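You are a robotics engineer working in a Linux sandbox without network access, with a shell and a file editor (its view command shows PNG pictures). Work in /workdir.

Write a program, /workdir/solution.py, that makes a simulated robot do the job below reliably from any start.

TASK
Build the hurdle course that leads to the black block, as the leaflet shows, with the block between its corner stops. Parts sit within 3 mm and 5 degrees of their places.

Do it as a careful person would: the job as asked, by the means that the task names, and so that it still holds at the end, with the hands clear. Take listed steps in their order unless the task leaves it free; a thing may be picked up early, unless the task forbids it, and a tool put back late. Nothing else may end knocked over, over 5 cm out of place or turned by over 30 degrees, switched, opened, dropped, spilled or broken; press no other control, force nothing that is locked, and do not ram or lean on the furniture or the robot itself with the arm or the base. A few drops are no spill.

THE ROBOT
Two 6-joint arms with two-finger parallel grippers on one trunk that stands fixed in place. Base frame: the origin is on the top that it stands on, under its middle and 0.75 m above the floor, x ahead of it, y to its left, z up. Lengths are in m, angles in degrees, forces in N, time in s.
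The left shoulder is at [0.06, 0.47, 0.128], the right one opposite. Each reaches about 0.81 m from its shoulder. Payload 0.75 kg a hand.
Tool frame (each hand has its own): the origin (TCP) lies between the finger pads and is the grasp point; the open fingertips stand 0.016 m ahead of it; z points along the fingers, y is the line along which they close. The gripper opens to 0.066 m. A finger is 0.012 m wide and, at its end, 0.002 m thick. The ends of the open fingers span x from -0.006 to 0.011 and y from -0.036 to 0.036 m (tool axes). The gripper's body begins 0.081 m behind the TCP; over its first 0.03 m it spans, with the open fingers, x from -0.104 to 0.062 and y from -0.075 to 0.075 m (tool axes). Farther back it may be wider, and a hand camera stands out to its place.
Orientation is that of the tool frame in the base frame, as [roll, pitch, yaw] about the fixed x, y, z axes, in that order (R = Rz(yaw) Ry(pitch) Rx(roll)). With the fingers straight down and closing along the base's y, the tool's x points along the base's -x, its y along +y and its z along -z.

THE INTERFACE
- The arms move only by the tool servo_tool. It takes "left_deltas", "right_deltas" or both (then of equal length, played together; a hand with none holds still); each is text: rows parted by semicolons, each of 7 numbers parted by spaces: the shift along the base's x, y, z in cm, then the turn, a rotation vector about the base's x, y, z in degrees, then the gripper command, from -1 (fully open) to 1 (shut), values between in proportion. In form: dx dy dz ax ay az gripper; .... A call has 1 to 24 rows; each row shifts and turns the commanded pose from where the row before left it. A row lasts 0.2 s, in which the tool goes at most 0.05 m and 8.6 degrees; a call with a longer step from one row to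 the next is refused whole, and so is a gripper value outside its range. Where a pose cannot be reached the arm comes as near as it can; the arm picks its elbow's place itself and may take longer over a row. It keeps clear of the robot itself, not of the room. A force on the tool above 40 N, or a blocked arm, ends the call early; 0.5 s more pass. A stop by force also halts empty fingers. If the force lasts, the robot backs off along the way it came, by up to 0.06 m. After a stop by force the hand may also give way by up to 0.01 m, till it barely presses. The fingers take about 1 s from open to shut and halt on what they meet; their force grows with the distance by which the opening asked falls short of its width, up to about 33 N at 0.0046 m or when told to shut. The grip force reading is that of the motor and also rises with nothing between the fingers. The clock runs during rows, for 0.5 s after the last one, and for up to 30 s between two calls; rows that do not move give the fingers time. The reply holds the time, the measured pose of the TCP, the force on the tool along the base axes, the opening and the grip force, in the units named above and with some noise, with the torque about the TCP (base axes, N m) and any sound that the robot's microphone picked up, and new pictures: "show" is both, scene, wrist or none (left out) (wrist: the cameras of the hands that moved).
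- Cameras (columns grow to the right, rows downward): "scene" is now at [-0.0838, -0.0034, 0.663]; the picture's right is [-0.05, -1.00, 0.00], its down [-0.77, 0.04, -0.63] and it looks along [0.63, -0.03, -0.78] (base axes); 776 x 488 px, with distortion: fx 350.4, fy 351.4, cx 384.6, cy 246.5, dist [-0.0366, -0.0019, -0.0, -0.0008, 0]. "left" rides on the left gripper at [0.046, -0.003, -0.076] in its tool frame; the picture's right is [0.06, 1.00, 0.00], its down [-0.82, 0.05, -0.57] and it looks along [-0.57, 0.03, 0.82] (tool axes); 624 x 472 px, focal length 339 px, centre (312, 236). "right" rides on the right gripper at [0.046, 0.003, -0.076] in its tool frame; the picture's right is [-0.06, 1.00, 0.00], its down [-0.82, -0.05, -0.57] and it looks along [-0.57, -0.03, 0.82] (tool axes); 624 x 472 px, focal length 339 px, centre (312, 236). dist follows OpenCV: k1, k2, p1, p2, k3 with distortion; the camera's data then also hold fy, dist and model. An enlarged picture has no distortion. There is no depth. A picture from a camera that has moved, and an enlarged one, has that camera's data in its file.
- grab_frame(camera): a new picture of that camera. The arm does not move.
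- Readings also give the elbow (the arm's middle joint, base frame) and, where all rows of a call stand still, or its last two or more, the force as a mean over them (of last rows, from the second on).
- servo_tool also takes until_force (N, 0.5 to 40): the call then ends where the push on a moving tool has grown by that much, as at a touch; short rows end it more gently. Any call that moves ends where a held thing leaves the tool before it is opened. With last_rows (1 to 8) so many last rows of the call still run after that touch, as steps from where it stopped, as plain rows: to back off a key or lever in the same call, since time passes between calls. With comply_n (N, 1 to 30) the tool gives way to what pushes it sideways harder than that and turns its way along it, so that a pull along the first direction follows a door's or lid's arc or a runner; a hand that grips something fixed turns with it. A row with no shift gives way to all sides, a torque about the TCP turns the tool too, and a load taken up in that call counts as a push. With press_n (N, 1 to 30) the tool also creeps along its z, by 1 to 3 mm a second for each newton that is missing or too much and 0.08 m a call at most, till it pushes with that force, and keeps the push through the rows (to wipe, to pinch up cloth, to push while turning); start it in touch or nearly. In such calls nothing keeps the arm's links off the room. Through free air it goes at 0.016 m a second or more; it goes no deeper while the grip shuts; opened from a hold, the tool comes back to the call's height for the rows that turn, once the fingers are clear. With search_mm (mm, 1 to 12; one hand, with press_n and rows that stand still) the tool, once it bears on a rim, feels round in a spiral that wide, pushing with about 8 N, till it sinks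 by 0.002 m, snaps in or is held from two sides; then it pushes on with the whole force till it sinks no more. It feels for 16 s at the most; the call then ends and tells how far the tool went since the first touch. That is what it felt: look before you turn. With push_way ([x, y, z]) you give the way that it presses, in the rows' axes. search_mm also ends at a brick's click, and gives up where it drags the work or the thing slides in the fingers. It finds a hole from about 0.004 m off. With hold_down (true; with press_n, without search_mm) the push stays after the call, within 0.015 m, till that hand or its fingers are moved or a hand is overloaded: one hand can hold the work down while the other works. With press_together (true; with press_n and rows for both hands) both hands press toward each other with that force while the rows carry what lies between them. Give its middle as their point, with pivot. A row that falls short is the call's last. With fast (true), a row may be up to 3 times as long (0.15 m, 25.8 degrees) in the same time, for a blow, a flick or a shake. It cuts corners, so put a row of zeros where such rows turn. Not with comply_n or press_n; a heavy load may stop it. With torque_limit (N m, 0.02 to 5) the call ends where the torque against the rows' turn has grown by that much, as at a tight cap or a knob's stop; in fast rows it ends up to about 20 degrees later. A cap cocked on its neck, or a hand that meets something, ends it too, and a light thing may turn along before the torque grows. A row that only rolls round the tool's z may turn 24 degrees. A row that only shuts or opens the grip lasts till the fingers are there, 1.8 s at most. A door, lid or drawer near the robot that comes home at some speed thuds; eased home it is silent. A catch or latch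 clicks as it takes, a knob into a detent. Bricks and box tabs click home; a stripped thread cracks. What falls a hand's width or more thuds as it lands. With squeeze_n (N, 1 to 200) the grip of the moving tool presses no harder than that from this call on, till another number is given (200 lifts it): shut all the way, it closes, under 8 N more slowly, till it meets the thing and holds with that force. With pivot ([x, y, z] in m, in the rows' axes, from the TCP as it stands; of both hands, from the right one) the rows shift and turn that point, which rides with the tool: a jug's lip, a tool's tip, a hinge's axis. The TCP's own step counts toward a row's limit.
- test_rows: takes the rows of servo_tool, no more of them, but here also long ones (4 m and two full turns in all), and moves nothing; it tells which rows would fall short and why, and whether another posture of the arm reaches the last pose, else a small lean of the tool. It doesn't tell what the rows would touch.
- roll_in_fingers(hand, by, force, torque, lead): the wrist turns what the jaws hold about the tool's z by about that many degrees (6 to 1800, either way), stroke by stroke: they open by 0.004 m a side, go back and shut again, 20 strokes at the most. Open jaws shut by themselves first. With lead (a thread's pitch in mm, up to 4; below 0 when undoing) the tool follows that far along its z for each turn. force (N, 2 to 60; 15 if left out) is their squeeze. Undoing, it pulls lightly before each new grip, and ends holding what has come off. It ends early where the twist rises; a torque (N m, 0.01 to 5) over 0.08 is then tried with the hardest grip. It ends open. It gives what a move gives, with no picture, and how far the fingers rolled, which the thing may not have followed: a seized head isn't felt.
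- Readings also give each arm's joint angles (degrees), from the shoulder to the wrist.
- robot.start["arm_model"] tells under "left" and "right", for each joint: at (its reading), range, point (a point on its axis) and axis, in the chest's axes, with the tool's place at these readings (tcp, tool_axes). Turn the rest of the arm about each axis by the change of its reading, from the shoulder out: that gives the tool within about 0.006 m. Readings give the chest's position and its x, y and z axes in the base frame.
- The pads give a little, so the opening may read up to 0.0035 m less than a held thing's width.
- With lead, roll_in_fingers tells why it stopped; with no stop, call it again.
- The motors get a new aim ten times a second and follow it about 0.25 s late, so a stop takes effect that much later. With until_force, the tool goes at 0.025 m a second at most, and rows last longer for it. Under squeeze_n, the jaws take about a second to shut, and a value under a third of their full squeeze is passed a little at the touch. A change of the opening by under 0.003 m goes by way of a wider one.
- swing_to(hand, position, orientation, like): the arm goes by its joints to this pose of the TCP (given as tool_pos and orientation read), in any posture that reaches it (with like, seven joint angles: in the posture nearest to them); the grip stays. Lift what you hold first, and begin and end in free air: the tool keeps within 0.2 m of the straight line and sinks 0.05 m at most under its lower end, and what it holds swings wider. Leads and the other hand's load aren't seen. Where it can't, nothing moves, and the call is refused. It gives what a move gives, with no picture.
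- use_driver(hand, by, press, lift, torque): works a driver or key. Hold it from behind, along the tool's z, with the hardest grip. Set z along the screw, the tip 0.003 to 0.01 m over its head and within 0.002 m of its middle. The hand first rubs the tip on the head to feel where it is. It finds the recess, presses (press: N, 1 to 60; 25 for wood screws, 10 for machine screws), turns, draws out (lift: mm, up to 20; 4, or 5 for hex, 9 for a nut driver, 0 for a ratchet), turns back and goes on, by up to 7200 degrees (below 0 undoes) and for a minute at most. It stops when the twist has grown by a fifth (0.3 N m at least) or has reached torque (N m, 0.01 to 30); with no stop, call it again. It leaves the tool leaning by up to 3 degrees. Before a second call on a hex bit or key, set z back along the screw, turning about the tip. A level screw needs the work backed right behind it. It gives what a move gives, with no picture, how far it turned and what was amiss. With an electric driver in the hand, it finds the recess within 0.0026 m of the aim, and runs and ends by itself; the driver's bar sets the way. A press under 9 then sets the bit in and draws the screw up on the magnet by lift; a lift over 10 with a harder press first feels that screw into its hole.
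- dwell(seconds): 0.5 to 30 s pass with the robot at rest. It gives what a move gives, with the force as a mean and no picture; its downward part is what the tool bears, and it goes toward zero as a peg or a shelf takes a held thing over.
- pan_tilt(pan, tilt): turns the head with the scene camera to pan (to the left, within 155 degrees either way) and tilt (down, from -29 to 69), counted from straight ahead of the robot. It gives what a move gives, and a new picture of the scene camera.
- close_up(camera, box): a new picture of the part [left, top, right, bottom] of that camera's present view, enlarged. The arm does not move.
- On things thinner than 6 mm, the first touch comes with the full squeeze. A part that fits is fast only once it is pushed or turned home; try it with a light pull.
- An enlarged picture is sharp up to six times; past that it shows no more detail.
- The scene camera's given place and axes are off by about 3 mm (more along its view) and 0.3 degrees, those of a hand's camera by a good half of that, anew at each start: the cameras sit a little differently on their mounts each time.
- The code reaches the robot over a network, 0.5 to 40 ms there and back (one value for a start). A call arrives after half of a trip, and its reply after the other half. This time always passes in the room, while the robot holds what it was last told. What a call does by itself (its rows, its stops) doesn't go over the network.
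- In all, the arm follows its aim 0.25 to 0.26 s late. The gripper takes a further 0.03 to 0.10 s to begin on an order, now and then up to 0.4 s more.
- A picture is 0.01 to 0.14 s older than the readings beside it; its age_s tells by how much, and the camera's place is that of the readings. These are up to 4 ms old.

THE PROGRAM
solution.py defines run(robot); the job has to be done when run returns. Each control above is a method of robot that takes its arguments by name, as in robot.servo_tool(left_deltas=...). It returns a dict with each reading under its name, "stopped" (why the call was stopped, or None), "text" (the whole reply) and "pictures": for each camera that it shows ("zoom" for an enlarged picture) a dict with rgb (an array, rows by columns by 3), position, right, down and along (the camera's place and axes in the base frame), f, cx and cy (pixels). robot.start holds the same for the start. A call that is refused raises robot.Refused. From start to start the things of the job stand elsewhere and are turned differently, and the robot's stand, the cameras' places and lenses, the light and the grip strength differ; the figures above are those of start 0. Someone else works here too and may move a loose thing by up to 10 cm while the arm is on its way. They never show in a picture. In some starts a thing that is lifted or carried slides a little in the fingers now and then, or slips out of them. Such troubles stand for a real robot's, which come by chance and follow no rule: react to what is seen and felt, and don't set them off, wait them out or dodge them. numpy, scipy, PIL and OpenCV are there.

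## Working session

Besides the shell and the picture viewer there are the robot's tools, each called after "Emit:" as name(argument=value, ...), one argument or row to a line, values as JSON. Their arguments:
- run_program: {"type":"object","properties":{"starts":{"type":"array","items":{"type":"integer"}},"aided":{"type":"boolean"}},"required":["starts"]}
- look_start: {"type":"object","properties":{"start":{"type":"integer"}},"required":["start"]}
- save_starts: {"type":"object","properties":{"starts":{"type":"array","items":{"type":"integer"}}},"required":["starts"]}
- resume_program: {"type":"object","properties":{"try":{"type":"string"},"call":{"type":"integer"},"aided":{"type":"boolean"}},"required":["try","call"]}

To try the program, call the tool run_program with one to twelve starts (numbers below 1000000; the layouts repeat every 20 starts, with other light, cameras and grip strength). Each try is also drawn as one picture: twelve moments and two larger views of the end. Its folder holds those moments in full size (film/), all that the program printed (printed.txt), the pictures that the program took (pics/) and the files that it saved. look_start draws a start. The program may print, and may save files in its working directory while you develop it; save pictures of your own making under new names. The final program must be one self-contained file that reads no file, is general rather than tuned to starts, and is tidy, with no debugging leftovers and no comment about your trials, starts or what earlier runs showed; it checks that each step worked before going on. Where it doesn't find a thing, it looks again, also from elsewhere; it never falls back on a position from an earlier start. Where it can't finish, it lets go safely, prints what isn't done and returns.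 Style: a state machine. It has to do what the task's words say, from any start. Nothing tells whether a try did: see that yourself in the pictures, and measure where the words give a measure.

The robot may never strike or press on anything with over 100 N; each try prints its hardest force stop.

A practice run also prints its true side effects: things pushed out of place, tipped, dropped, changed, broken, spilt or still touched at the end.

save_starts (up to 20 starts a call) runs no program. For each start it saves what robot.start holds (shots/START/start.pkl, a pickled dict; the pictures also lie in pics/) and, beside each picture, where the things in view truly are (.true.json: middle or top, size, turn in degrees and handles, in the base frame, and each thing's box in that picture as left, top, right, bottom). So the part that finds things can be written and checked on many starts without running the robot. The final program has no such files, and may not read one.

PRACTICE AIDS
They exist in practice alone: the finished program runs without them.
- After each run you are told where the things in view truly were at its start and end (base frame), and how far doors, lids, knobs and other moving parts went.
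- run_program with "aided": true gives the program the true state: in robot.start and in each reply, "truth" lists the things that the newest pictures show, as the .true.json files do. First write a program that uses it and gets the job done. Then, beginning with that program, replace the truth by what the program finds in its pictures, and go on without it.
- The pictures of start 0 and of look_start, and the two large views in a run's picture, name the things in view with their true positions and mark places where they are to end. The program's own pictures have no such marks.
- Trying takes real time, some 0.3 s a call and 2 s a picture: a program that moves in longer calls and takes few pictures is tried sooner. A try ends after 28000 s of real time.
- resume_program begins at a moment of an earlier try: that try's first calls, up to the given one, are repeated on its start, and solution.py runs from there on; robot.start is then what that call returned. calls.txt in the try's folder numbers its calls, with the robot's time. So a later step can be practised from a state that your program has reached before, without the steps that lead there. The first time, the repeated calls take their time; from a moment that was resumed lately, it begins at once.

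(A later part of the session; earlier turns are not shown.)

```bash
cd /workdir && cat src/g_job.py; cat w/dev.py w/build.py w/off.py
```

```text
# ---------------------------------------------------------------- the job

class State(Enum):
    SET_UP = auto()
    CALIBRATE = auto()
    SURVEY = auto()
    CHOOSE = auto()
    SEARCH = auto()
    INSPECT = auto()
    GRASP = auto()
    CARRY = auto()
    SEAT = auto()
    RELEASE = auto()
    RECOVER = auto()
    FINISH = auto()
    DONE = auto()


def parking_pose(side):
    way = 1 if side == 'left' else -1
    return pose((0.1, 0.72 * way, 0.28)) @ turn(2, (180 + 60 * way) * DEG) @ turn(0, np.pi)


def looking_pose(arm, point, distance, slant, heading, lean):
    """The tool pose whose camera sees a point at a distance, slant off the fingers' direction."""
    rotation = turn(2, heading) @ turn(1, np.pi - lean)
    ray = rotation[:3, :3] @ (-np.sin(slant), 0, np.cos(slant))
    return shifted(rotation, point - ray * distance - apply(rotation, arm.mount[:3, 3]))


class Job:
    """The state machine. Each state's method does its step, checks it and returns the next state."""
    TRIES = 7

    def __init__(self, robot):
        self.robot, self.world = robot, World(robot)
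        self.arms = [Arm(robot, side) for side in SHOULDERS]
        self.rng = np.random.default_rng(1)
        self.goals, self.given_up, self.tries = [], set(), Counter()
        self.move = self.place = self.held = None
        self.failed_tools, self.searched, self.looks = [], set(), 0
        self.state = State.SET_UP

    def run(self):
        while self.state is not State.DONE:
            self.state = self.step()

    def step(self):
        try:
            return getattr(self, self.state.name.lower())()
        except (Interrupted, self.robot.Refused) as trouble:
            print(f'{self.state.name.lower()} was interrupted: {trouble}')
            self.tries['interruptions'] += 1
            return State.RECOVER if self.tries['interruptions'] < 40 else State.DONE

    # ---- helpers

    @property
    def arm(self):
        return self.move.arm

    @property
    def kind(self):
        return self.move.part.kind

    def open_goals(self):
        """The goals of the leaflet's first unfinished step."""
        left = [goal for goal in self.goals if goal.step not in self.given_up and not self.world.part_in(goal)]
        return [goal for goal in left if goal.step == left[0].step]

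    def loose_parts(self, kind):
        seated = [self.world.part_in(goal) for goal in self.goals]
        return [part for part in self.world.parts if part.kind is kind and part not in seated]

    def travel(self, arm, tool, load=np.zeros((0, 3))):
        """Takes an arm to a tool pose over everything that is known to stand on the table."""
        end = arm.solve(tool)
        if abs(end - arm.joints).max() > 2 * DEG:
            cloud = np.vstack([BODY_CLOUD, finger_cloud(arm.opening), load])
            legs = find_path(arm, end, cloud, Relief(self.world.solids()))
            if legs is None:
                raise Interrupted('no free way')
            arm.follow(legs, FAST)

    def park(self, arms):
        for arm in arms:
            if np.linalg.norm(arm.tool[:3, 3] - parking_pose(arm.side)[:3, 3]) > 0.03:
                self.travel(arm, parking_pose(arm.side))

    def sight(self, arm, screens):
        """Measures the hand camera's pose on the plate; gives the view and the sighting, if it is a good one."""
        view, doubt = arm.look(screens), arm.camera_doubt()
        model = view.frame
        if doubt[:3].max() > 0.4 * DEG or doubt[3:].max() > 2 * MM:
            view.frame = search_camera(view, self.world.plate, np.repeat([doubt[:3].max(), doubt[3:].max()], 3), self.rng)
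            sighting = sight_plate([view], self.world.plate, doubt * 3)
        else:
            sighting = sight_plate([view], self.world.plate, doubt * 3)
        view.frame = model
        return view, sighting if sighting.match > 0.6 and sighting.count > 15 else None

    # ---- getting ready

    def set_up(self):
        for arm in self.arms:
            arm.swing(parking_pose(arm.side))
        if not any(self.world.find_plate(pan, tilt) for pan, tilt in ((0, 52), (0, 62), (25, 50), (-25, 50), (0, 40))):
            print('The course plate was not found.')
            return State.DONE
        self.world.find_fixtures()
        self.goals = course_goals(self.world.plate)
        self.world.survey(self.goals)
        return State.CALIBRATE

    def calibration_poses(self, arm):
        """Safe poses, spread over the arm's range, from which its camera sees the plate."""
        uniform = self.rng.uniform
        tools = np.array([looking_pose(arm, apply(self.world.plate, (uniform(-0.03, 0.03), uniform(-0.1, 0.1), PLATE_TOP)),
                                       uniform(0.17, 0.42), uniform(18, 50) * DEG, uniform(-np.pi, np.pi),
                                       uniform(-25, 35) * DEG) for _ in range(1500)])
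        joints = arm.solve(tools)
        able = within_limits(joints) & within_limits(arm.solve(shifted(tools, 0.03 * UP))) & (tools[:, 2, 3] < 0.24)
        cloud = np.vstack([BODY_CLOUD, finger_cloud(OPEN)])
        relief = Relief(self.world.solids())
        tools = tools[able][:400]
        for shift in np.array([(0, 0, -45), (20, 20, -20), (20, -20, -20), (-20, 20, -20), (-20, -20, -20)]) * MM:
            tools = tools[relief.room(shifted(tools, shift), cloud) == Relief.MARGINS[-1]]
        return tools

    def calibrate(self):
        """Shows the plate to each hand's camera from the poses that tell the most about its arm."""
        for arm in self.arms:
            tools = self.calibration_poses(arm)
            for _ in range(min(16, len(tools))):
                if len(arm.sightings) >= 9:
                    break
                cameras, slopes = arm.camera_slopes(arm.solve(tools))
                distances = np.linalg.norm(cameras[:, :3, 3] - self.world.plate[:3, 3], axis=1)
                slopes = slopes / MODEL_NOISE[:, None] / np.maximum(1, distances / 0.25)[:, None, None] ** 2
                gain = np.linalg.slogdet(np.eye(6) + slopes @ arm.doubt @ np.swapaxes(slopes, 1, 2))[1]
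                gain -= 0.3 * abs(arm.solve(tools) - arm.joints).max(1)
                if not arm.sightings:
                    gain = -abs(distances - 0.25) - abs(cameras[:, 2, 2] + 0.95)
                tool, tools = tools[gain.argmax()], np.delete(tools, gain.argmax(), 0)
                self.travel(arm, tool)
                _, sighting = self.sight(arm, self.world.solids()[1:])
                if sighting and sighting.count > 60:
                    arm.learn(sighting)
            self.park([arm])
            if len(arm.sightings) < 5:
                print(f'The {arm.side} arm could not be calibrated.')
                self.arms = [other for other in self.arms if other is not arm]
        return State.CHOOSE

    # ---- deciding

    def survey(self):
        self.park(self.arms)
        self.world.survey(self.goals)
        return State.CHOOSE

    def aversion(self, arm, tools):
        """Extra cost for grasps like those that have failed."""
        costs = np.zeros(tools.shape[:-2])
        for failed in self.failed_tools:
            costs += 2.0 * ((np.linalg.norm(tools[..., :3, 3] - failed[:3, 3], axis=-1) < 12 * MM)
                            & ((tools[..., :3, :3] * failed[:3, :3]).sum((-1, -2)) > 1 + 2 * np.cos(25 * DEG)))
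        return costs

    def plan(self, parts, goals, aversion):
        """The cheapest move of one of the parts toward a goal, by way of a regrasp where that is better."""
        ends = [Place(goal.frame, 0.0, goal) for goal in goals]
        reliefs = {part: Relief(self.world.solids(without=part)) for part in parts}
        moves = [cheapest_move(part, self.arms, ends, reliefs[part], aversion) for part in parts]
        if not any(move and move.cost < 8 for move in moves):
            moves += [cheapest_move(part, self.arms, ends + waystations(self.world, reliefs[part], part, self.arms, ends),
                                    reliefs[part], aversion) for part in parts]
        return min(filter(None, moves), key=lambda move: move.cost, default=None)

    def choose(self):
        goals = self.open_goals()
        if not goals:
            return State.FINISH
        step, kind = goals[0].step, goals[0].kind
        self.tries[step] += 1
        if self.tries[step] > self.TRIES * kind.count:
            self.given_up.add(step)
            return State.CHOOSE
        self.move, self.looks = self.plan(self.loose_parts(kind), goals, self.aversion), 0
        return State.INSPECT if self.move else State.SEARCH

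    def search(self):
        self.given_up.add(self.open_goals()[0].step)
        return State.CHOOSE

    # ---- taking a part

    def inspect(self):
        """Hovers over the part, measures it with the hand's camera and plans the grasp anew."""
        arm, part = self.arm, self.move.part
        self.park(other for other in self.arms if other is not arm)
        if arm.opening < OPEN - 3 * MM:
            arm.set_opening(OPEN)
        self.travel(arm, backed(self.move.tool, self.kind.grasps.backs[self.move.grasp]))
        view = arm.look(self.world.solids(without=part), part.centre, self.kind.shape.size + 12 * MM)
        if not self.world.remeasure(part, view):
            print(f'The {self.kind.name} is not where it was.')
            self.world.parts.remove(part)
            return State.SURVEY
        here = self.move.tool

        def aversion(other, tools):
            turned = (tools[..., :3, :3] * here[:3, :3]).sum((-1, -2)) < 1 + 2 * np.cos(15 * DEG)
            return self.aversion(other, tools) + 1.0 * turned + 2.0 * (other is not arm)

        move = cheapest_move(part, self.arms, self.move.places, Relief(self.world.solids(without=part)), aversion)
        if move is None or move.cost > self.move.cost + 3:
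            move = self.plan([part], self.open_goals(), aversion)
        if move is None:
            return State.SURVEY
        self.move, self.looks = move, self.looks + 1
        step = difference(here, move.tool)
        if move.arm is arm and np.linalg.norm(step[:3]) < 22 * DEG and np.linalg.norm(step[3:]) < 12 * MM:
            return State.GRASP
        return State.INSPECT if self.looks < 4 else State.SURVEY

    def grasp(self):
        arm, move, grasps = self.arm, self.move, self.kind.grasps
        width, back = grasps.widths[move.grasp], grasps.backs[move.grasp]
        arm.grip = 1 - 2 * move.opening / OPEN
        arm.glide(backed(move.tool, back))
        arm.settle(backed(move.tool, back - 18 * MM), 1.0 * MM)
        arm.glide(move.tool, free=False)
        if np.linalg.norm(arm.tool[:3, 3] - move.tool[:3, 3]) < 4.5 * MM:
            arm.settle(move.tool, 0.6 * MM)
            arm.set_opening(0)
        if not width - 5 * MM < arm.opening < width + 2.5 * MM:
            print(f'The fingers did not get hold of the {self.kind.name}.')
            self.failed_tools.append(move.tool)
            arm.set_opening(move.opening)
            arm.glide(backed(arm.tool, back), free=False)
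            self.world.parts.remove(move.part)
            return State.SURVEY
        self.held = self.squared_up(inverse(arm.tool) @ move.part.frame)
        self.world.parts.remove(move.part)
        arm.glide(shifted(arm.tool, LIFT * UP), GENTLE, free=False)
        return State.CARRY

    def squared_up(self, held):
        """A part's pose in the tool frame after the fingers have centred it and lined it up with their pads."""
        planned = inverse(self.move.tool) @ self.move.part.frame
        step = difference(planned, held, apply(inverse(planned), (0, 0, 0)))
        return nudged(planned, step * (0, 1, 0, 1, 0, 1), apply(inverse(planned), (0, 0, 0)))

    def holds(self):
        return self.arm.opening > self.kind.grasps.widths[self.move.grasp] - 6 * MM

    def measure_held(self):
        """Updates where the part sits in the hand, from the hand's camera and the head's."""
        arm, shape = self.arm, self.kind.shape
        centre = apply(arm.tool @ self.held, shape.centre)
        near = arm.look((), centre, shape.size + 5 * MM)
        far = self.world.look_at(centre, shape.size * 1.2)
        into = inverse(arm.tool)
        fingers = hand_solids(np.eye(4), self.kind.grasps.widths[self.move.grasp] + 2.6 * MM)
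        around = [(solid, into @ frame) for solid, frame in self.world.solids()]
        near.frame, near.screens, near.slack = arm.mount, fingers[:2] + around, 0.1 * MM
        far.frame, far.screens, far.slack = into @ far.frame, fingers + around + arm.link_solids(into), 1.0 * MM
        doubt = np.r_[0.7 * DEG, 4 * DEG, 0.7 * DEG, 2 * MM, 0.8 * MM, 2 * MM]
        fit = fit_part(shape, self.held, [near, far], doubt)
        if fit.match < 0.6:
            pivot = apply(inverse(self.held), (0, 0, 0))
            guesses = [nudged(self.held, np.r_[0, tilt * DEG, 0, x * MM, 0, z * MM], pivot)
                       for tilt in (-14, 0, 14) for x in (-7, 0, 7) for z in (-6, 0, 6, 12)]
            fits = [fit_part(shape, guess, [near, far], doubt * (1, 2, 1, 2, 1, 2)) for guess in guesses]
            fit = max([fit] + fits, key=lambda other: other.match * other.count ** 0.3)
        if fit.match > 0.45:
            self.held = fit.frame
        return fit

    # ---- putting it down

    def carry(self):
        """Picks the best place for the part as it is held and takes it there."""
        arm, kind = self.arm, self.kind
        if not self.holds():
            raise Interrupted(f'the {kind.name} slipped out')
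        self.measure_held()
        relief = Relief(self.world.solids())
        tool = inverse(self.held)
        grasp = Grasps(tool[None], kind.grasps.widths[[self.move.grasp]], np.array([grasp_back(kind.shape, tool)]), np.zeros(1))
        places = self.move.places + [Place(self.move.part.frame, 50.0, None, self.move.part.frame)]
        costs = place_costs(arm, kind, grasp, places, relief)[:, 0]
        place = places[costs.argmin() if np.isfinite(costs.min()) else -1]
        frames = place.frame @ np.array(kind.symmetries)
        costs, openings = rate(arm, grasp, frames, relief)
        twin = costs[0].argmin()
        self.place = Place(frames[twin], 0.0, place.goal, place.settled)
        self.release_opening = max(openings[0, twin], grasp.widths[0] + 7 * MM)
        self.travel(arm, shifted(self.place.frame @ tool, LIFT * UP), apply(self.held, kind.shape.cloud))
        return State.SEAT

    def aim(self):
        """The tool pose, as the arm's model counts, that puts the part in its place; None if the part is gone."""
        arm = self.arm
        if not self.holds():
            raise Interrupted(f'the {self.kind.name} slipped out')
        self.measure_held()
        target = self.place.frame @ inverse(self.held)
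        if self.place.goal:
            screens = self.world.solids()[1:] + [(solid, arm.tool @ self.held) for solid in self.kind.shape.solids]
            view = arm.look(screens)
            sighting = sight_plate([view], self.world.plate, np.r_[np.full(3, 0.15 * DEG), np.full(3, 0.8 * MM)], (6, 4, 2, 2))
            if sighting.match > 0.5 and sighting.count > 8:
                target = view.frame @ inverse(sighting.frame) @ target
        return target

    def seat(self):
        arm, kind = self.arm, self.kind
        above = (kind.sinks if self.place.goal else 0) + 3 * MM
        for attempt in range(4):
            target = self.aim()
            foot = apply(self.held, (0, 0, -PEG_LENGTH if kind.sinks == PEG_LENGTH else 0))
            arm.settle(shifted(target, above * UP), 0.4 * MM, foot)
            target = self.aim()
            arm.settle(shifted(target, above * UP), 0.3 * MM, foot)
            arm.glide(shifted(target, (-1.0 if self.place.goal else 0) * MM * UP), GENTLE, free=False)
            short = arm.tool[2, 3] - target[2, 3]
            self.log('short', short / MM, difference(arm.tool, target, foot))
            if short < 1.5 * MM or not self.place.goal:
                return State.RELEASE
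            arm.glide(shifted(target, (above + 6 * MM) * UP), GENTLE, free=False)
        return State.RELEASE

    def release(self):
        arm, kind, place = self.arm, self.kind, self.place
        back = grasp_back(kind.shape, inverse(self.held))
        arm.set_opening(self.release_opening)
        self.held = None
        part = Part(kind, place.frame if place.goal else place.settled)
        self.world.parts.append(part)
        arm.glide(backed(arm.tool, back), SLOW, free=False)
        arm.set_opening(OPEN)
        if place.goal:
            _, sighting = self.sight(arm, self.world.solids()[1:])
            if sighting:
                arm.learn(sighting)
            view = arm.look(self.world.solids(without=part), part.centre, kind.shape.size + 8 * MM)
            fit = fit_part(kind.shape, part.frame, [view], np.r_[0.05, 0.05, 0.1, 0.003, 0.003, 0.003])
            self.log('check', fit.match, fit.count, difference(part.frame, fit.frame, kind.shape.centre))
            if fit.match < 0.5:
                self.world.parts.remove(part)
        else:
            self.world.parts.remove(part)
        return State.SURVEY

    def log(self, *words):
        pass

    def recover(self):
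        for arm in self.arms:
            if arm.command is None:
                arm.regain(20 * MM * UP)
        if self.held is not None and self.holds():
            return State.CARRY
        self.held = None
        for arm in self.arms:
            if arm.opening < 5 * MM:
                arm.set_opening(OPEN)
        return State.SURVEY if self.goals else State.SET_UP

    def finish(self):
        self.park(self.arms)
        for goal in self.goals:
            if not self.world.part_in(goal):
                print(f'Not done: {goal.name}.')
        return State.DONE


def run(robot):
    Job(robot).run()
# ======== development harness (not part of the final program)
import pickle, time, os, sys, traceback, json
np.set_printoptions(precision=2, suppress=True, linewidth=200)
CFG = json.load(open('/workdir/w/cfg.json'))
LOGF = None
def log(*w):
    LOGF.write('[%4d %4.0f] ' % (REC.n, time.time() - T0) + ' '.join('%.2f' % x if isinstance(x, (float, np.floating)) else str(x) for x in w) + '\n'); LOGF.flush()
def fmt(d): return 'rot%s mm%s' % (np.round(d[:3] / DEG, 1), np.round(d[3:] / MM, 1))
class Rec:
    def __init__(s, robot):
        s.robot, s.Refused, s.start, s.n, s.truth, s.calls = robot, robot.Refused, robot.start, 0, [], []
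    def __getattr__(s, name):
        f = getattr(s.robot, name)
        def call(**k):
            r = f(**k); s.n += 1
            if r.get('truth'): s.truth = r['truth']
            s.calls.append((s.n, name, k, {a: b for a, b in r.items() if a != 'pictures'}))
            if r.get('stopped'): log('STOPPED', r['stopped'])
            if 'sound' in r.get('text', '').lower(): log('SOUND', [l for l in r['text'].split('\n') if 'sound' in l.lower()])
            return r
        return call
SHARED = {'racks': RACKS, 'body': HAND_BODY, 'peg': [PEG]}
CLASSES = (Job, World, Arm, Part, Move, Place, Goal, View, Solid, Grasps, Fit)
def freeze(o, memo):
    if o is REC: return ('@robot',)
    if isinstance(o, Kind): return ('@kind', o.name)
    if isinstance(o, State): return ('@state', o.name)
    if isinstance(o, Solid):
        for n, L in SHARED.items():
            for i, x in enumerate(L):
                if x is o: return ('@solid', n, i)
    if isinstance(o, CLASSES):
        if id(o) not in memo:
            memo[id(o)] = d = {'@cls': type(o).__name__}
            for k, v in o.__dict__.items():
                if isinstance(o, View) and k in ('maps', 'grey'): v = {}
                if isinstance(o, View) and k == 'grey': continue
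                if isinstance(o, View) and k == 'rgb': v = cv2.imencode('.jpg', (v * 128).clip(0, 255).astype('u1'), [cv2.IMWRITE_JPEG_QUALITY, 97, cv2.IMWRITE_JPEG_SAMPLING_FACTOR, cv2.IMWRITE_JPEG_SAMPLING_FACTOR_444])[1]
                d[k] = freeze(v, memo)
        return memo[id(o)]
    if isinstance(o, Counter): return o
    if isinstance(o, (list, tuple, set)): return type(o)(freeze(x, memo) for x in o)
    if isinstance(o, dict): return {k: freeze(v, memo) for k, v in o.items()}
    return o
def thaw(o, memo):
    if isinstance(o, tuple) and o and isinstance(o[0], str) and o[0].startswith('@'):
        return REC if o[0] == '@robot' else next(k for k in KINDS if k.name == o[1]) if o[0] == '@kind' else State[o[1]] if o[0] == '@state' else SHARED[o[1]][o[2]]
    if isinstance(o, dict) and '@cls' in o:
        if id(o) not in memo:
            memo[id(o)] = x = object.__new__(globals()[o['@cls']])
            for k, v in o.items():
                if k != '@cls': x.__dict__[k] = thaw(v, memo)
            if o['@cls'] == 'View': x.rgb = (x.rgb if x.rgb.ndim == 3 else cv2.imdecode(x.rgb, 1)).astype('f4') / 128
        return memo[id(o)]
    if isinstance(o, Counter): return o
    if isinstance(o, (list, tuple, set)): return type(o)(thaw(x, memo) for x in o)
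    if isinstance(o, dict): return {k: thaw(v, memo) for k, v in o.items()}
    return o
def draw_fit(name, shape, frame, views):
    ims = []
    for v in views:
        im = (np.sqrt(v.rgb[:, :, ::-1].clip(0)) * 220).clip(0, 255).astype('u1').copy()
        pts, _ = shape.outline(apply(inverse(frame), v.eye), max(1.0 * MM, shape.size / 40)); P = apply(frame, pts); ok = v.shows(P)
        for u, k in zip(v.project(P).clip(-9e3, 9e3), ok): cv2.circle(im, (int(u[0] * 16), int(u[1] * 16)), 18, (0, 255, 0) if k else (255, 0, 255), -1, cv2.LINE_AA, 4)
        ims.append(cv2.resize(im, None, fx=400 / im.shape[0], fy=400 / im.shape[0], interpolation=cv2.INTER_AREA)[:400])
    cv2.imwrite('dbg/%04d_%s.jpg' % (REC.n, name), np.hstack(ims))
def truth_gap(kind, frame, job):
    T = [t for t in REC.truth if 'centre' in t and t['name'].split()[-1] == kind.name.split()[-1]]
    if not T: return ''
    off = np.r_[job.world.plate[:2, 3] - (np.round((job.world.plate[:2, 3] - [.03, 0]) / .05) * .05 + [.03, 0]), 0]
    c = apply(frame, kind.shape.centre) - off; t = min(T, key=lambda t: np.linalg.norm(c - t['centre']))
    return 'truth e=%s tilt %.0f/%s yaw %.1f/%s' % (np.round((c - t['centre']) / MM, 1), angle_between(frame[:3, 2], UP) / DEG, t['tilt'], np.arctan2(frame[1, 0], frame[0, 0]) / DEG, t['yaw'])
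_fit_part = fit_part
LASTFIT = {}
def fit_part(shape, guess, views, *a, **k):
    f = _fit_part(shape, guess, views, *a, **k); LASTFIT['views'] = views; LASTFIT['fit'] = f; return f
def wrap(cls, name):
    def deco(g):
        old = getattr(cls, name)
        setattr(cls, name, lambda self, *a, **k: g(self, old, *a, **k))
    return deco
Job.log = lambda s, *w: log(*[fmt(x) if isinstance(x, np.ndarray) and x.shape == (6,) else x for x in w])
@wrap(Arm, 'learn')
def _(s, old, sighting):
    d = difference(s.tool @ s.mount, sighting.frame); old(s, sighting)
    log('  learn', s.side, sighting.count, sighting.match, 'before', fmt(d), 'after', fmt(difference(s.tool @ s.mount, sighting.frame)))
@wrap(Arm, 'follow')
def _(s, old, legs, stride, free=True):
    try: old(s, legs, stride, free)
    finally:
        r = REC.calls[-1][3]; end = np.atleast_2d(legs[-1])[-1]
        MOVES.append((REC.n, s.side, s.reading.copy(), s.way.copy(), None if s.command is None else joints_of(inverse(s.shoulder) @ s.command), free, stride, end - s.joints))
        if CFG.get('moves'): log('    move', s.side[0], 'str%.0f' % (stride / MM), 'miss', fmt(difference(s.tools_at(end), s.tool)), 'F', np.array(r.get(s.side + '_wrist_force')), 'w', s.opening / MM)
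MOVES = []
@wrap(World, 'remeasure')
def _(s, old, part, view):
    before = part.frame; ok = old(s, part, view); f = LASTFIT['fit']
    log('  remeasure', ok, f.matches and np.array(f.matches), f.count, fmt(difference(before, part.frame, part.kind.shape.centre)), truth_gap(part.kind, part.frame, JOB))
    draw_fit('pre', part.kind.shape, part.frame, [view] + ([part.view] if part.view else [])); return ok
@wrap(Job, 'measure_held')
def _(s, old, *a):
    before = s.held; f = old(s, *a)
    log('  held', np.array(f.matches), f.count, fmt(difference(before, s.held, s.kind.shape.centre)), 'sd', fmt(f.spread), truth_gap(s.kind, s.arm.tool @ s.held, s))
    draw_fit('held', s.kind.shape, s.held, LASTFIT['views']); return f
_sight_plate = sight_plate
def sight_plate(views, plate, *a, **k):
    g = _sight_plate(views, plate, *a, **k)
    if JOB.state is not State.CALIBRATE or g.match < 0.7: log('  sight', g.count, g.match, fmt(difference(views[0].frame, g.frame)))
    return g
_print = print
def print(*a, **k):
    log('PRINT', *a); _print(*a, **k)
def run(robot):
    global REC, LOGF, T0, JOB
    os.makedirs('dbg', exist_ok=True); os.makedirs('st', exist_ok=True); LOGF = open('log.txt', 'w'); T0 = time.time(); REC = Rec(robot)
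    if CFG.get('resume'):
        d = pickle.load(open(CFG['resume'], 'rb')); REC.start = d['start']; REC.n = d['n']; JOB = thaw(d['job'], {})
    else: JOB = Job(REC)
    steps = 0
    try:
        while JOB.state is not State.DONE:
            st = JOB.state
            if st in (State.CHOOSE, State.CARRY, State.SEAT) and CFG.get('save', 1):
                pickle.dump(dict(job=freeze(JOB, {}), start=REC.start, n=REC.n), open('st/%04d_%s.pkl' % (REC.n, st.name), 'wb'))
            if st is State.CHOOSE:
                done = sum(bool(JOB.world.part_in(g)) for g in JOB.goals); log('== done', done, 'known', len(JOB.world.parts))
                if done >= CFG.get('until', 99): break
            if 'hook' in globals() and hook(JOB): break
            JOB.state = JOB.step()
            m = JOB.move; note = ''
            if st in (State.CHOOSE, State.INSPECT) and m: note = '%s %s cost %.1f w%.0f open %.0f lean %.0f at %s' % (m.part.kind.name, m.arm.side, m.cost, m.part.kind.grasps.widths[m.grasp] / MM, m.opening / MM, angle_between(m.tool[:3, 2], -UP) / DEG, np.round(m.tool[:3, 3] / MM))
            if st is State.CARRY and JOB.place: note = '%s lean %.0f' % (JOB.place.goal.name if JOB.place.goal else 'spot %s' % np.round(JOB.place.frame[:3, 3] / MM), angle_between(JOB.arm.tool[:3, 2], -UP) / DEG)
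            log(st.name, '->', JOB.state.name, note)
            if time.time() - T0 > CFG.get('seconds', 3000): break
    except Exception:
        log(traceback.format_exc()); raise
    finally:
        pickle.dump(dict(moves=MOVES, calls=REC.calls), open('calls.pkl', 'wb'))
import sys,glob
src=[open(f).read().strip('\n') for f in sorted(glob.glob('/workdir/src/*.py'))]
text='\n\n\n'.join(src)+'\n'
open('/workdir/w/core.py','w').write(text)
if len(sys.argv)>1 and sys.argv[1]=='final': open('/workdir/solution.py','w').write(text)
elif len(sys.argv)>1: open('/workdir/solution.py','w').write(text+'\n\n'+open(f'/workdir/w/{sys.argv[1]}.py').read())
print(len(text.splitlines()),'lines')
import sys,os,glob,json,pickle,types
sys.path.insert(0,'/workdir/w')
_s=open('/workdir/w/core.py').read()+open('/workdir/w/dev.py').read()
exec(compile(_s,'/workdir/solution.py','exec'))
class _R:
    class Refused(Exception): pass
    n=0; truth=[]; calls=[]
REC=_R(); LOGF=sys.stdout; T0=time.time(); print=_print
def load(path):
    global JOB
    d=pickle.load(open(path,'rb')); REC.start=d['start']; JOB=thaw(d['job'],{}); return JOB
def pic(path):
    p=json.load(open(path[:-4]+'.json')); p['rgb']=cv2.imread(path)[:,:,::-1].copy(); return p
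def hand_view(arm,path):
    p=pic(path); arm.reading=joints_of(inverse(arm.shoulder)@told_pose(p)@inverse(arm.told_mount))
    return View(p,arm.tool@arm.mount,arm.white,hand_solids(arm.tool,OPEN)[:2])
```

```bash
cd /workdir && ls runs/ && cat w/cfg.json && sed -n 20,120p runs/009_start4/log.txt | cut -c1-200
```

```text
002_start1
003_start0
004_start0
005_start0
005_start20
006_start10
006_start18
006_start6
006_start9
007_start22
007_start24
007_start29
007_start30
007_start34
007_start37
007_start38
007_start39
008_start4
009_start1
009_start4
010_start4
011_start4
{"moves":0}
[  73  129]   learn right 199 0.91 before rot[-0.2 -0.1 -0.1] mm[-0.6  0.5  0.5] after rot[-0.1 -0.1 -0.1] mm[-0.4  0.3  0.2]
[  75  132]   learn right 108 0.94 before rot[-0.1 -0.  -0. ] mm[-0.1  0.3  0.2] after rot[-0.1 -0.  -0. ] mm[-0.1  0.2  0.1]
[  77  135] CALIBRATE -> CHOOSE 
[  77  135] == done 0 known 15
[  77  136] CHOOSE -> INSPECT corner stop right cost 0.3 w28 open 44 lean 1 at [ 414. -433.   39.]
[  79  139]   remeasure True [0.97 0.9 ] 153 rot[-0.  -0.3  0.2] mm[ 0.1  0.4 -1.4] truth e=[ 0.9  0.6 -2. ] tilt 1/0 yaw -90.2/-90.0
[  79  139] INSPECT -> GRASP corner stop right cost 0.3 w28 open 44 lean 1 at [ 414. -432.   38.]
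[  90  147] GRASP -> CARRY 
[  92  149]   held [0.86 0.69] 131 rot[ 0.7 -0.7  0.5] mm[-0.1  0.2 -0.5] sd rot[0.4 0.4 0.3] mm[0.2 0.1 0.3] truth e=[ 0.7  1.2 -1.1] tilt 1/0 yaw -90.5/-90.0
[  93  152] CARRY -> SEAT corner stop 1 lean 1
[  95  154]   held [0.69 0.  ] 77 rot[-0.  -0.  -0.1] mm[-0.1 -0.1  0.1] sd rot[0.4 0.4 0.3] mm[0.2 0.1 0.3] truth e=[-0.   0.  -0.7] tilt 0/1 yaw 0.2/0.0
[  96  154]   sight 83 0.88 rot[-0.1  0.1  0. ] mm[0.2 0.1 0.3]
[ 104  161]   held [0.68 0.  ] 76 rot[-0.1  0.1 -0. ] mm[ 0.  0. -0.] sd rot[0.4 0.4 0.3] mm[0.2 0.1 0.3] truth e=[-0.   0.8 -1.3] tilt 0/0 yaw -0.2/0.0
[ 105  161]   sight 53 0.83 rot[ 0. -0. -0.] mm[0.  0.1 0.4]
[ 112  167] short 0.01 rot[-0.1 -0.1 -0. ] mm[-0.5  0.4 -0. ]
[ 112  167] SEAT -> RELEASE 
[ 116  171]   sight 163 0.81 rot[-0. -0.  0.] mm[-0.2  0.1  0.1]
[ 116  171]   learn right 163 0.81 before rot[-0. -0.  0.] mm[-0.2  0.1  0.1] after rot[-0. -0.  0.] mm[-0.1  0.   0.1]
[ 117  171] check 0.98 88 rot[ 0.3 -0.   0.4] mm[-0.1  0.1 -0.6]
[ 117  171] RELEASE -> SURVEY 
[ 123  178] SURVEY -> CHOOSE 
[ 123  178] == done 1 known 15
[ 123  178] CHOOSE -> INSPECT corner stop right cost 0.3 w28 open 44 lean 1 at [ 419. -231.   39.]
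[ 126  183]   remeasure True [0.98 1.  ] 174 rot[ 0.2 -0.5  0.5] mm[-0.   0.1 -0.8] truth e=[ 0.4  0.7 -1.4] tilt 0/0 yaw -90.0/-90.0
[ 126  183] INSPECT -> GRASP corner stop right cost 0.3 w28 open 44 lean 0 at [ 418. -231.   38.]
[ 138  193] GRASP -> CARRY 
[ 140  195]   held [0.8 1. ] 124 rot[0.9 0.4 0.5] mm[ 1.2  0.1 -0.6] sd rot[0.3 0.5 0.3] mm[0.1 0.1 0.2] truth e=[ 0.8  1.2 -0.2] tilt 0/0 yaw -89.9/-90.0
[ 141  197] CARRY -> SEAT corner stop 4 lean 1
[ 143  198]   held [0.77 0.  ] 82 rot[ 0.4 -1.2  0.1] mm[-0.1  0.   0.1] sd rot[0.4 1.  0.3] mm[0.2 0.1 0.3] truth e=[ 0.5  0.5 -0.5] tilt 1/0 yaw -90.0/-90.0
[ 144  199]   sight 58 0.89 rot[ 0. -0. -0.] mm[-0.1 -0.2  0.2]
[ 150  204]   held [0.77 0.  ] 84 rot[-0.2  0.2 -0.1] mm[-0.   0.1  0.1] sd rot[0.4 1.  0.3] mm[0.2 0.1 0.3] truth e=[-0.3  0.2 -0.5] tilt 0/1 yaw -89.8/-90.0
[ 151  205]   sight 46 0.88 rot[ 0.1 -0.   0. ] mm[-0.  -0.1  0.1]
[ 158  212] short 9.01 rot[-0.4  0.  -0.4] mm[-0.4 -0.7 -9. ]
[ 161  215]   held [0.76 0.  ] 82 rot[-0.4  0.2 -0.3] mm[-0.   0.1  0.1] sd rot[0.3 1.  0.3] mm[0.1 0.1 0.3] truth e=[-0.4  0.7 -1. ] tilt 1/1 yaw -89.6/-90.0
[ 162  216]   sight 50 0.91 rot[ 0. -0. -0.] mm[0.1 0.  0.1]
[ 166  219]   held [0.77 0.  ] 83 rot[-0.2 -0.2 -0. ] mm[ 0.   0.  -0.1] sd rot[0.3 1.  0.3] mm[0.1 0.1 0.3] truth e=[ 0.1  0.5 -1.2] tilt 0/1 yaw -90.0/-90.0
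[ 167  220]   sight 49 0.89 rot[ 0.1 -0.   0. ] mm[ 0.1 -0.1  0. ]
[ 174  227] short 9.66 rot[-0.8  0.5 -0.2] mm[-1.4 -1.7 -9.5]
[ 177  230]   held [0.8 0. ] 86 rot[ 0.1 -1.   0.4] mm[ 0.2 -0.3 -0.6] sd rot[0.3 1.  0.3] mm[0.1 0.1 0.3] truth e=[ 0.8  0.6 -0.6] tilt 1/1 yaw -90.1/-90.0
[ 178  230]   sight 55 0.89 rot[0.1 0.1 0. ] mm[-0.  -0.1 -0.1]
[ 186  237]   held [0.76 0.  ] 81 rot[-0.1 -0.1  0. ] mm[-0.  0. -0.] sd rot[0.4 1.  0.3] mm[0.2 0.1 0.3] truth e=[-0.2 -0.1 -0.2] tilt 0/2 yaw -90.0/-90.0
[ 187  238]   sight 44 0.83 rot[0.1 0.  0. ] mm[ 0.2 -0.  -0.3]
[ 194  244] short 0.45 rot[-0.2 -0.  -0.1] mm[-0.7  0.2 -0.4]
[ 194  244] SEAT -> RELEASE 
[ 198  248]   sight 136 0.88 rot[-0.1  0.  -0. ] mm[-0.3  0.1  0.3]
[ 198  248]   learn right 136 0.88 before rot[-0.1  0.  -0. ] mm[-0.3  0.1  0.3] after rot[-0.1  0.  -0. ] mm[-0.2  0.1  0.3]
[ 199  248] check 0.99 100 rot[ 0.3 -0.4  1. ] mm[ 0.5  0.8 -0.6]
[ 199  248] RELEASE -> SURVEY 
[ 205  255] SURVEY -> CHOOSE 
[ 205  255] == done 2 known 15
[ 205  255] CHOOSE -> INSPECT corner stop right cost 0.4 w28 open 44 lean 1 at [ 419. -294.   39.]
[ 208  259]   remeasure True [0.98 0.85] 163 rot[ 0.  -0.6  0.7] mm[-1.  -0.  -0.9] truth e=[ 0.6  0.5 -1.4] tilt 1/0 yaw -89.7/-90.0
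[ 208  259] INSPECT -> GRASP corner stop right cost 0.4 w28 open 44 lean 1 at [ 418. -294.   38.]
[ 221  271] GRASP -> CARRY 
[ 223  272]   held [0.83 1.  ] 140 rot[0.7 0.3 0.3] mm[ 1.1  0.1 -0.4] sd rot[0.3 0.6 0.2] mm[0.1 0.1 0.2] truth e=[ 0.5  1.1 -0.6] tilt 0/1 yaw -90.3/-90.0
[ 224  276] CARRY -> SEAT corner stop 3 lean 1
[ 226  278]   held [0.78 1.  ] 131 rot[ 0.1 -0.7 -0. ] mm[-0.2  0.1  0.3] sd rot[0.2 0.7 0.2] mm[0.1 0.1 0.3] truth e=[ 0.4  0.4 -0.6] tilt 1/0 yaw -179.3/-179.0
[ 227  278]   sight 31 0.97 rot[ 0. -0.  0.] mm[0.3 0.  0.1]
[ 235  287]   held [0.78 0.94] 128 rot[-0.3 -0.1 -0.1] mm[-0.   0.1 -0. ] sd rot[0.3 0.8 0.2] mm[0.1 0.1 0.3] truth e=[ 0.6  0.8 -0.3] tilt 1/1 yaw -179.6/-180.0
[ 236  287]   sight 17 0.85 rot[-0. -0. -0.] mm[ 0.2 -0.1  0.3]
[ 243  295] short 1.20 rot[-0.2  0.2 -0.2] mm[-0.9 -0.2 -1.2]
[ 243  295] SEAT -> RELEASE 
[ 247  300]   sight 34 0.94 rot[0.1 0.  0. ] mm[ 0.1 -0.4  0. ]
[ 247  300]   learn right 34 0.94 before rot[0.1 0.  0. ] mm[ 0.1 -0.4  0. ] after rot[0.1 0.  0. ] mm[ 0.1 -0.4  0. ]
[ 248  301] check 0.99 102 rot[ 0.6 -0.3  0.2] mm[ 0.6  0.2 -0.6]
[ 248  301] RELEASE -> SURVEY 
[ 254  309] SURVEY -> CHOOSE 
[ 254  309] == done 3 known 15
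[ 254  309] CHOOSE -> INSPECT corner stop right cost 0.4 w28 open 44 lean 1 at [ 419. -364.   39.]
[ 256  314]   remeasure True [0.98 0.88] 151 rot[-0.2 -0.2  0.3] mm[-1.  -0.  -0.8] truth e=[ 0.5  0.4 -1.4] tilt 1/0 yaw -90.0/-90.0
[ 256  314] INSPECT -> GRASP corner stop right cost 0.4 w28 open 44 lean 1 at [ 418. -364.   38.]
[ 271  330] GRASP -> CARRY 
[ 273  331]   held [0.79 1.  ] 134 rot[ 0.2 -0.6  0.7] mm[ 0.4  0.3 -0.4] sd rot[0.4 0.4 0.3] mm[0.2 0.1 0.3] truth e=[ 0.7  0.2 -0.9] tilt 1/0 yaw -90.9/-90.0
[ 275  338] CARRY -> SEAT corner stop 2 lean 1
[ 277  340]   held [0.66 0.  ] 72 rot[ 0.   0.5 -0.1] mm[-0.1 -0.1  0.3] sd rot[0.5 0.5 0.4] mm[0.2 0.1 0.4] truth e=[ 0.2  0.6 -1.5] tilt 1/2 yaw 89.7/90.0
[ 278  340]   sight 52 0.93 rot[ 0.1 -0.  -0. ] mm[0.  0.1 0. ]
[ 286  349]   held [0.63 0.  ] 68 rot[-0.2 -0.3 -0.3] mm[ 0.1  0.1 -0.3] sd rot[0.4 0.5 0.3] mm[0.2 0.1 0.4] truth e=[ 0.4  0.4 -0.4] tilt 0/1 yaw 90.2/91.0
[ 287  349]   sight 48 0.92 rot[ 0.1 -0.  -0. ] mm[ 0.  0. -0.]
[ 294  358] short 0.06 rot[-0.  -0.   0.2] mm[-0.5  0.4 -0.1]
[ 294  358] SEAT -> RELEASE 
[ 298  361]   sight 142 0.87 rot[ 0.  -0.1  0. ] mm[-0.  -0.4 -0.1]
[ 298  361]   learn right 142 0.87 before rot[ 0.  -0.1  0. ] mm[-0.  -0.4 -0.1] after rot[ 0.  -0.1  0. ] mm[-0.1 -0.3 -0.1]
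[ 299  362] check 0.99 89 rot[0.5 0.2 0.4] mm[-0.   0.5 -0.4]
[ 299  362] RELEASE -> SURVEY 
[ 305  370] SURVEY -> CHOOSE 
[ 305  370] == done 4 known 15
[ 305  370] CHOOSE -> INSPECT block right cost 0.2 w51 open 66 lean 1 at [438. -61.  58.]
[ 308  378]   remeasure True [0.94 0.61] 160 rot[-0.8 -0.1  0.1] mm[-1.1 -1.1 -4.3] truth e=[-0.9 -0.1 -3.9] tilt 1/0 yaw -166.2/-76.0
[ 308  378] INSPECT -> GRASP block right cost 0.2 w51 open 66 lean 1 at [437. -62.  54.]
[ 321  394] GRASP -> CARRY 
[ 323  395]   held [0.76 0.42] 87 rot[ 0.9 -0.  -0.1] mm[ 0.2  0.2 -1.2] sd rot[0.3 0.2 0.1] mm[0.2 0.2 0.1] truth e=[-1.8 -0.4 -2.6] tilt 1/0 yaw -165.4/-76.0
[ 325  404] CARRY -> SEAT block lean 1
[ 327  405]   held [0.77 0.52] 93 rot[ 1.  -0.   0.1] mm[-0.  -0.4  0.1] sd rot[0.1 0.2 0.1] mm[0.2 0.1 0.1] truth e=[ 2.   0.6 -2.4] tilt 1/0 yaw 0.2/90.0
[ 328  406]   sight 28 0.85 rot[-0.  0. -0.] mm[-0.  -0.2 -0.2]
[ 336  414]   held [0.78 0.46] 91 rot[-0.9  0.  -0.1] mm[ 0.   0.4 -0.1] sd rot[0.2 0.2 0.1] mm[0.2 0.1 0.1] truth e=[ 2.1  0.6 -2.9] tilt 1/1 yaw 0.5/90.0
[ 337  415]   sight 33 1.00 rot[-0.  0. -0.] mm[-0.  -0.1 -0. ]
[ 344  422] short 1.22 rot[-0.1 -0.1  0.2] mm[-0.7 -0.9 -1.2]
[ 344  422] SEAT -> RELEASE 
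[ 348  426]   sight 52 0.96 rot[-0. -0. -0.] mm[ 0. -0. -0.]
[ 348  426]   learn right 52 0.96 before rot[-0. -0. -0.] mm[ 0. -0. -0.] after rot[-0. -0. -0.] mm[ 0. -0. -0.]
[ 349  426] check 0.98 82 rot[-0.1  0.1 -0.2] mm[-1.1  1.1 -3.8]
```

```bash
cd /workdir && grep -h "short\|check\|PRINT" runs/009_start4/log.txt runs/009_start1/log.txt | cut -c1-130; cat w/mv.py | head -20; cat w/calls.py | head
```

```text
[ 112  167] short 0.01 rot[-0.1 -0.1 -0. ] mm[-0.5  0.4 -0. ]
[ 117  171] check 0.98 88 rot[ 0.3 -0.   0.4] mm[-0.1  0.1 -0.6]
[ 158  212] short 9.01 rot[-0.4  0.  -0.4] mm[-0.4 -0.7 -9. ]
[ 174  227] short 9.66 rot[-0.8  0.5 -0.2] mm[-1.4 -1.7 -9.5]
[ 194  244] short 0.45 rot[-0.2 -0.  -0.1] mm[-0.7  0.2 -0.4]
[ 199  248] check 0.99 100 rot[ 0.3 -0.4  1. ] mm[ 0.5  0.8 -0.6]
[ 243  295] short 1.20 rot[-0.2  0.2 -0.2] mm[-0.9 -0.2 -1.2]
[ 248  301] check 0.99 102 rot[ 0.6 -0.3  0.2] mm[ 0.6  0.2 -0.6]
[ 294  358] short 0.06 rot[-0.  -0.   0.2] mm[-0.5  0.4 -0.1]
[ 299  362] check 0.99 89 rot[0.5 0.2 0.4] mm[-0.   0.5 -0.4]
[ 344  422] short 1.22 rot[-0.1 -0.1  0.2] mm[-0.7 -0.9 -1.2]
[ 349  426] check 0.98 82 rot[-0.1  0.1 -0.2] mm[-1.1  1.1 -3.8]
[ 390  481] short 8.98 rot[0.6 0.3 0.5] mm[-0.3  2.4 -9. ]
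[ 410  508] short -0.85 rot[ 0.2 -0.  -0.1] mm[ 0.3 -0.5  0.8]
[ 415  514] check 1.00 59 rot[0.  0.1 0.5] mm[-0.   0.4 -1.3]
[ 455  582] short 1.21 rot[-0.1 -0.1 -0.1] mm[-0.2 -0.5 -1.2]
[ 460  589] check 1.00 64 rot[ 0.  -0.2  0.5] mm[ 0.8  0.4 -1.9]
[ 501  654] short 8.40 rot[ 0.5  0.1 -0.1] mm[-1.   2.1 -8.4]
[ 521  678] short 9.06 rot[0.8 0.2 0.2] mm[-1.8  2.  -9. ]
[ 540  702] short 0.67 rot[-0.1  0.2  0.1] mm[ 0.3 -0.4 -0.7]
[ 545  707] check 1.00 73 rot[ 0.  -0.1  0.1] mm[ 0.3 -0.8 -1.4]
[ 584  748] short -0.32 rot[-0.3 -0.1 -0. ] mm[-0.  -0.8  0.3]
[ 589  753] check 1.00 72 rot[0.  0.  0.4] mm[-0.1 -0.1 -1.3]
[ 630  794] short -0.91 rot[-0.3 -0.   0.1] mm[0.7 0.5 0.9]
[ 635  798] check 1.00 96 rot[-0.4 -0.1 -0.2] mm[-0.1 -0.5 -1.1]
[ 678  841] short -1.21 rot[ 0.1 -0.1 -0.4] mm[-0.3 -0.4  1.2]
[ 683  845] check 0.99 94 rot[-0.5 -0.   0.7] mm[ 0.4 -0.7 -0.9]
[ 724  886] short 4.05 rot[ 0.1  0.2 -0. ] mm[-0.7  0.5 -4. ]
[ 744  903] short 0.30 rot[ 0.1 -0.   0.1] mm[-0.4  1.2 -0.3]
[ 749  908] check 1.00 83 rot[-0.4  0.   0.7] mm[-0.1 -0.1 -0.3]
[ 802  964] short -0.61 rot[-0. -0.  0.] mm[ 0.2 -0.5  0.6]
[ 807  969] check 0.96 74 rot[2.7 0.1 0.1] mm[-0.4 -0.1 -0.2]
[ 853 1015] short 0.27 rot[-0.1 -0.2  0.1] mm[ 0.6 -1.3 -0.3]
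[ 858 1020] check 0.96 64 rot[ 2.5 -0.4  0.3] mm[-0.6 -0.2 -1.3]
[ 900 1062] short 1.02 rot[-0.1 -0.1  0.1] mm[ 0.2 -0.6 -1. ]
[ 905 1066] check 0.96 65 rot[ 1.  -0.2  0. ] mm[-0.6  0.4 -0.6]
[ 110  161] short -0.37 rot[ 0.  -0.1 -0.1] mm[ 0.8 -0.6  0.4]
[ 115  164] check 0.97 86 rot[ 0.3 -0.1 -0. ] mm[ 0.4 -0.2 -0.8]
[ 157  205] short 10.47 rot[-0.7  0.4 -0.1] mm[ -2.3  -3.  -10.4]
[ 177  223] short 9.07 rot[-0.6  0.1 -0.1] mm[ 0.5 -2.5 -9. ]
[ 197  240] short 0.48 rot[ 0.1 -0.1 -0.6] mm[ 0.6 -0.6 -0.5]
[ 202  244] check 0.98 101 rot[0.6 0.  0.5] mm[ 0.4  0.3 -0.7]
[ 243  288] short 2.22 rot[ 0.  -0.1  0. ] mm[-1.  -0.6 -2.2]
[ 257  304] short -0.55 rot[-0.2 -0.   0.1] mm[-0.6 -0.8  0.5]
[ 262  309] check 0.98 102 rot[-0.5 -0.9 -0.4] mm[ 0.2  0.6 -0.4]
[ 319  458] short -1.59 rot[0.  0.3 0.3] mm[-1.6  0.1  1.6]
[ 324  463] check 0.95 79 rot[-0.2 -0.2  1.2] mm[-1.2 -0.8 -4.1]
[ 368  529] short 2.69 rot[-0.2 -0.1  0.1] mm[ 0.6  0.8 -2.7]
[ 388  557] short 1.63 rot[ 0.1  0.1 -0.1] mm[ 0.2 -0.3 -1.6]
[ 408  584] short -0.55 rot[0.  0.2 0.1] mm[-0.7  0.5  0.6]
[ 413  593] check 1.00 56 rot[-0.  -0.2  0.2] mm[ 0.4 -0.2 -1. ]
[ 453  656] short -0.82 rot[ 0.2 -0.1 -0. ] mm[-0.4 -0.3  0.8]
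[ 458  661] check 1.00 61 rot[ 0.  -0.2  0.5] mm[ 0.3  0.4 -1.6]
[ 501  719] short 0.97 rot[-0.  0. -0.] mm[ 0.   0.3 -1. ]
[ 506  724] check 1.00 62 rot[-0.4 -0.1  0.1] mm[-0.1 -0.4 -1.6]
[ 548  761] short 2.07 rot[0.3 0.4 0. ] mm[-0.7  0.2 -2.1]
[ 568  777] short 3.03 rot[ 0.2  0.1 -0.1] mm[-1.   0.8 -3. ]
[ 588  794] short 0.14 rot[0.4 0.1 0.1] mm[-0.5  0.5 -0.1]
[ 593  799] check 1.00 74 rot[-0.1 -0.1 -0.6] mm[ 0.3 -0.3 -1.3]
[ 637  842] short -0.65 rot[0.1 0.2 0.1] mm[-0.8  0.4  0.7]
[ 642  846] check 1.00 94 rot[-0.6 -0.1 -0. ] mm[ 0.3  0.  -0.9]
[ 674  878] PRINT seat was interrupted: the arm did not get there
[ 675  879] PRINT recover was interrupted: it found no way there; nothing moved
[ 695  900] short 1.65 rot[-0.4  0.1  0.7] mm[-1.7 -0.8 -1.7]
[ 731  937] PRINT seat was interrupted: the arm did not get there
[ 732  939] PRINT recover was interrupted: it found no way there; nothing moved
[ 736  942] PRINT carry was interrupted: the arm did not get there
[ 758  964] short 1.33 rot[-0.3  0.2  0.3] mm[ 0.3 -0.3 -1.3]
[ 803 1008] PRINT seat was interrupted: the arm did not get there
[ 804 1009] PRINT recover was interrupted: it found no way there; nothing moved
[ 825 1030] short 2.58 rot[-0.5 -0.   0.1] mm[ 0.7 -1.8 -2.6]
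[ 856 1063] PRINT carry was interrupted: the arm did not get there
[ 879 1086] short 1.42 rot[-0.1 -0.1  0.1] mm[-0.5 -0.6 -1.4]
[ 925 1132] short 6.41 rot[-0.1  0.5  0.1] mm[-1.5 -0.8 -6.4]
[ 945 1150] short -2.70 rot[ 0.   0.2 -0.2] mm[-1.  -0.5  2.7]
[ 950 1154] check 1.00 101 rot[ 0.  -0.4  3.9] mm[ 0.6  0.5 -1. ]
[ 988 1187] short 0.94 rot[ 0.2  0.1 -0.1] mm[-1.3  1.8 -0.9]
[1033 1232] short 10.57 rot[-0.6  0.2  0.1] mm[ -0.4  -1.6 -10.6]
[1053 1249] short 11.25 rot[-1.   0.5 -0.1] mm[ -2.1  -2.9 -11.3]
[1073 1266] short 0.39 rot[-0.1  0.1  0. ] mm[ 1.  -0.4 -0.4]
[1078 1270] check 1.00 83 rot[-0.3 -0.  -0.2] mm[-0.1  0.6 -0.3]
[1117 1310] short -0.00 rot[-0.4  0.1 -0.1] mm[ 0.3  0.2 -0. ]
[1122 1314] check 0.96 76 rot[ 0.7 -0.1  0. ] mm[-0.5  0.4 -0. ]
[1160 1352] short -0.38 rot[-0.  -0.  -0.4] mm[-0.  -1.4  0.4]
[1165 1356] check 0.83 55 rot[ 1.8  0.3 -0. ] mm[ 0.9 -0.1 -1.2]
[1221 1414] short 0.46 rot[-0.3  0.1 -0.3] mm[ 0.7 -0.4 -0.5]
[1226 1418] check 0.96 65 rot[ 1.4 -0.6  0.3] mm[-1.   0.1 -1.6]
[1232 1424] PRINT Not done: corner stop 2.
import pickle,sys,numpy as np
sys.path.insert(0,'w'); from core import *
np.set_printoptions(precision=2,suppress=True,linewidth=200)
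d=pickle.load(open(sys.argv[1]+'/calls.pkl','rb')); a,b=int(sys.argv[2]),int(sys.argv[3])
for n,side,reading,way,cmd,free,stride,miss in d['moves']:
    if a<=n<=b:
        print(n,side[0],int(free),int(stride/MM),'q',(reading/DEG).round(0),'way',way.astype(int),'cmd-q',None if cmd is None else ((cmd-reading)/DEG).round(2),'miss',(miss/DEG).round(2))
import pickle,sys,numpy as np
np.set_printoptions(precision=1,suppress=True,linewidth=200)
d=pickle.load(open(sys.argv[1]+'/calls.pkl','rb')); a,b=int(sys.argv[2]),int(sys.argv[3])
for n,name,k,r in d['calls']:
    if a<=n<=b:
        side='left' if 'left_deltas' in k or k.get('hand')=='left' else 'right'
        rows=k.get(side+'_deltas')
        if rows:
            R=np.array([[float(x) for x in l.split()] for l in rows.split(';')])
            print(n,name,side,len(R),'sum',R[:,:6].sum(0)*[10,10,10,1,1,1],'g',R[-1,6],{x:y for x,y in k.items() if 'deltas' not in x},'t',r['t'],'pos',np.array(r[side+'_tool_pos'])*1000,'J',np.array(r[side+'_joint angles']),'F',r[side+'_wrist_force'],'w',r[side+'_gripper_width'],r['stopped'])
```

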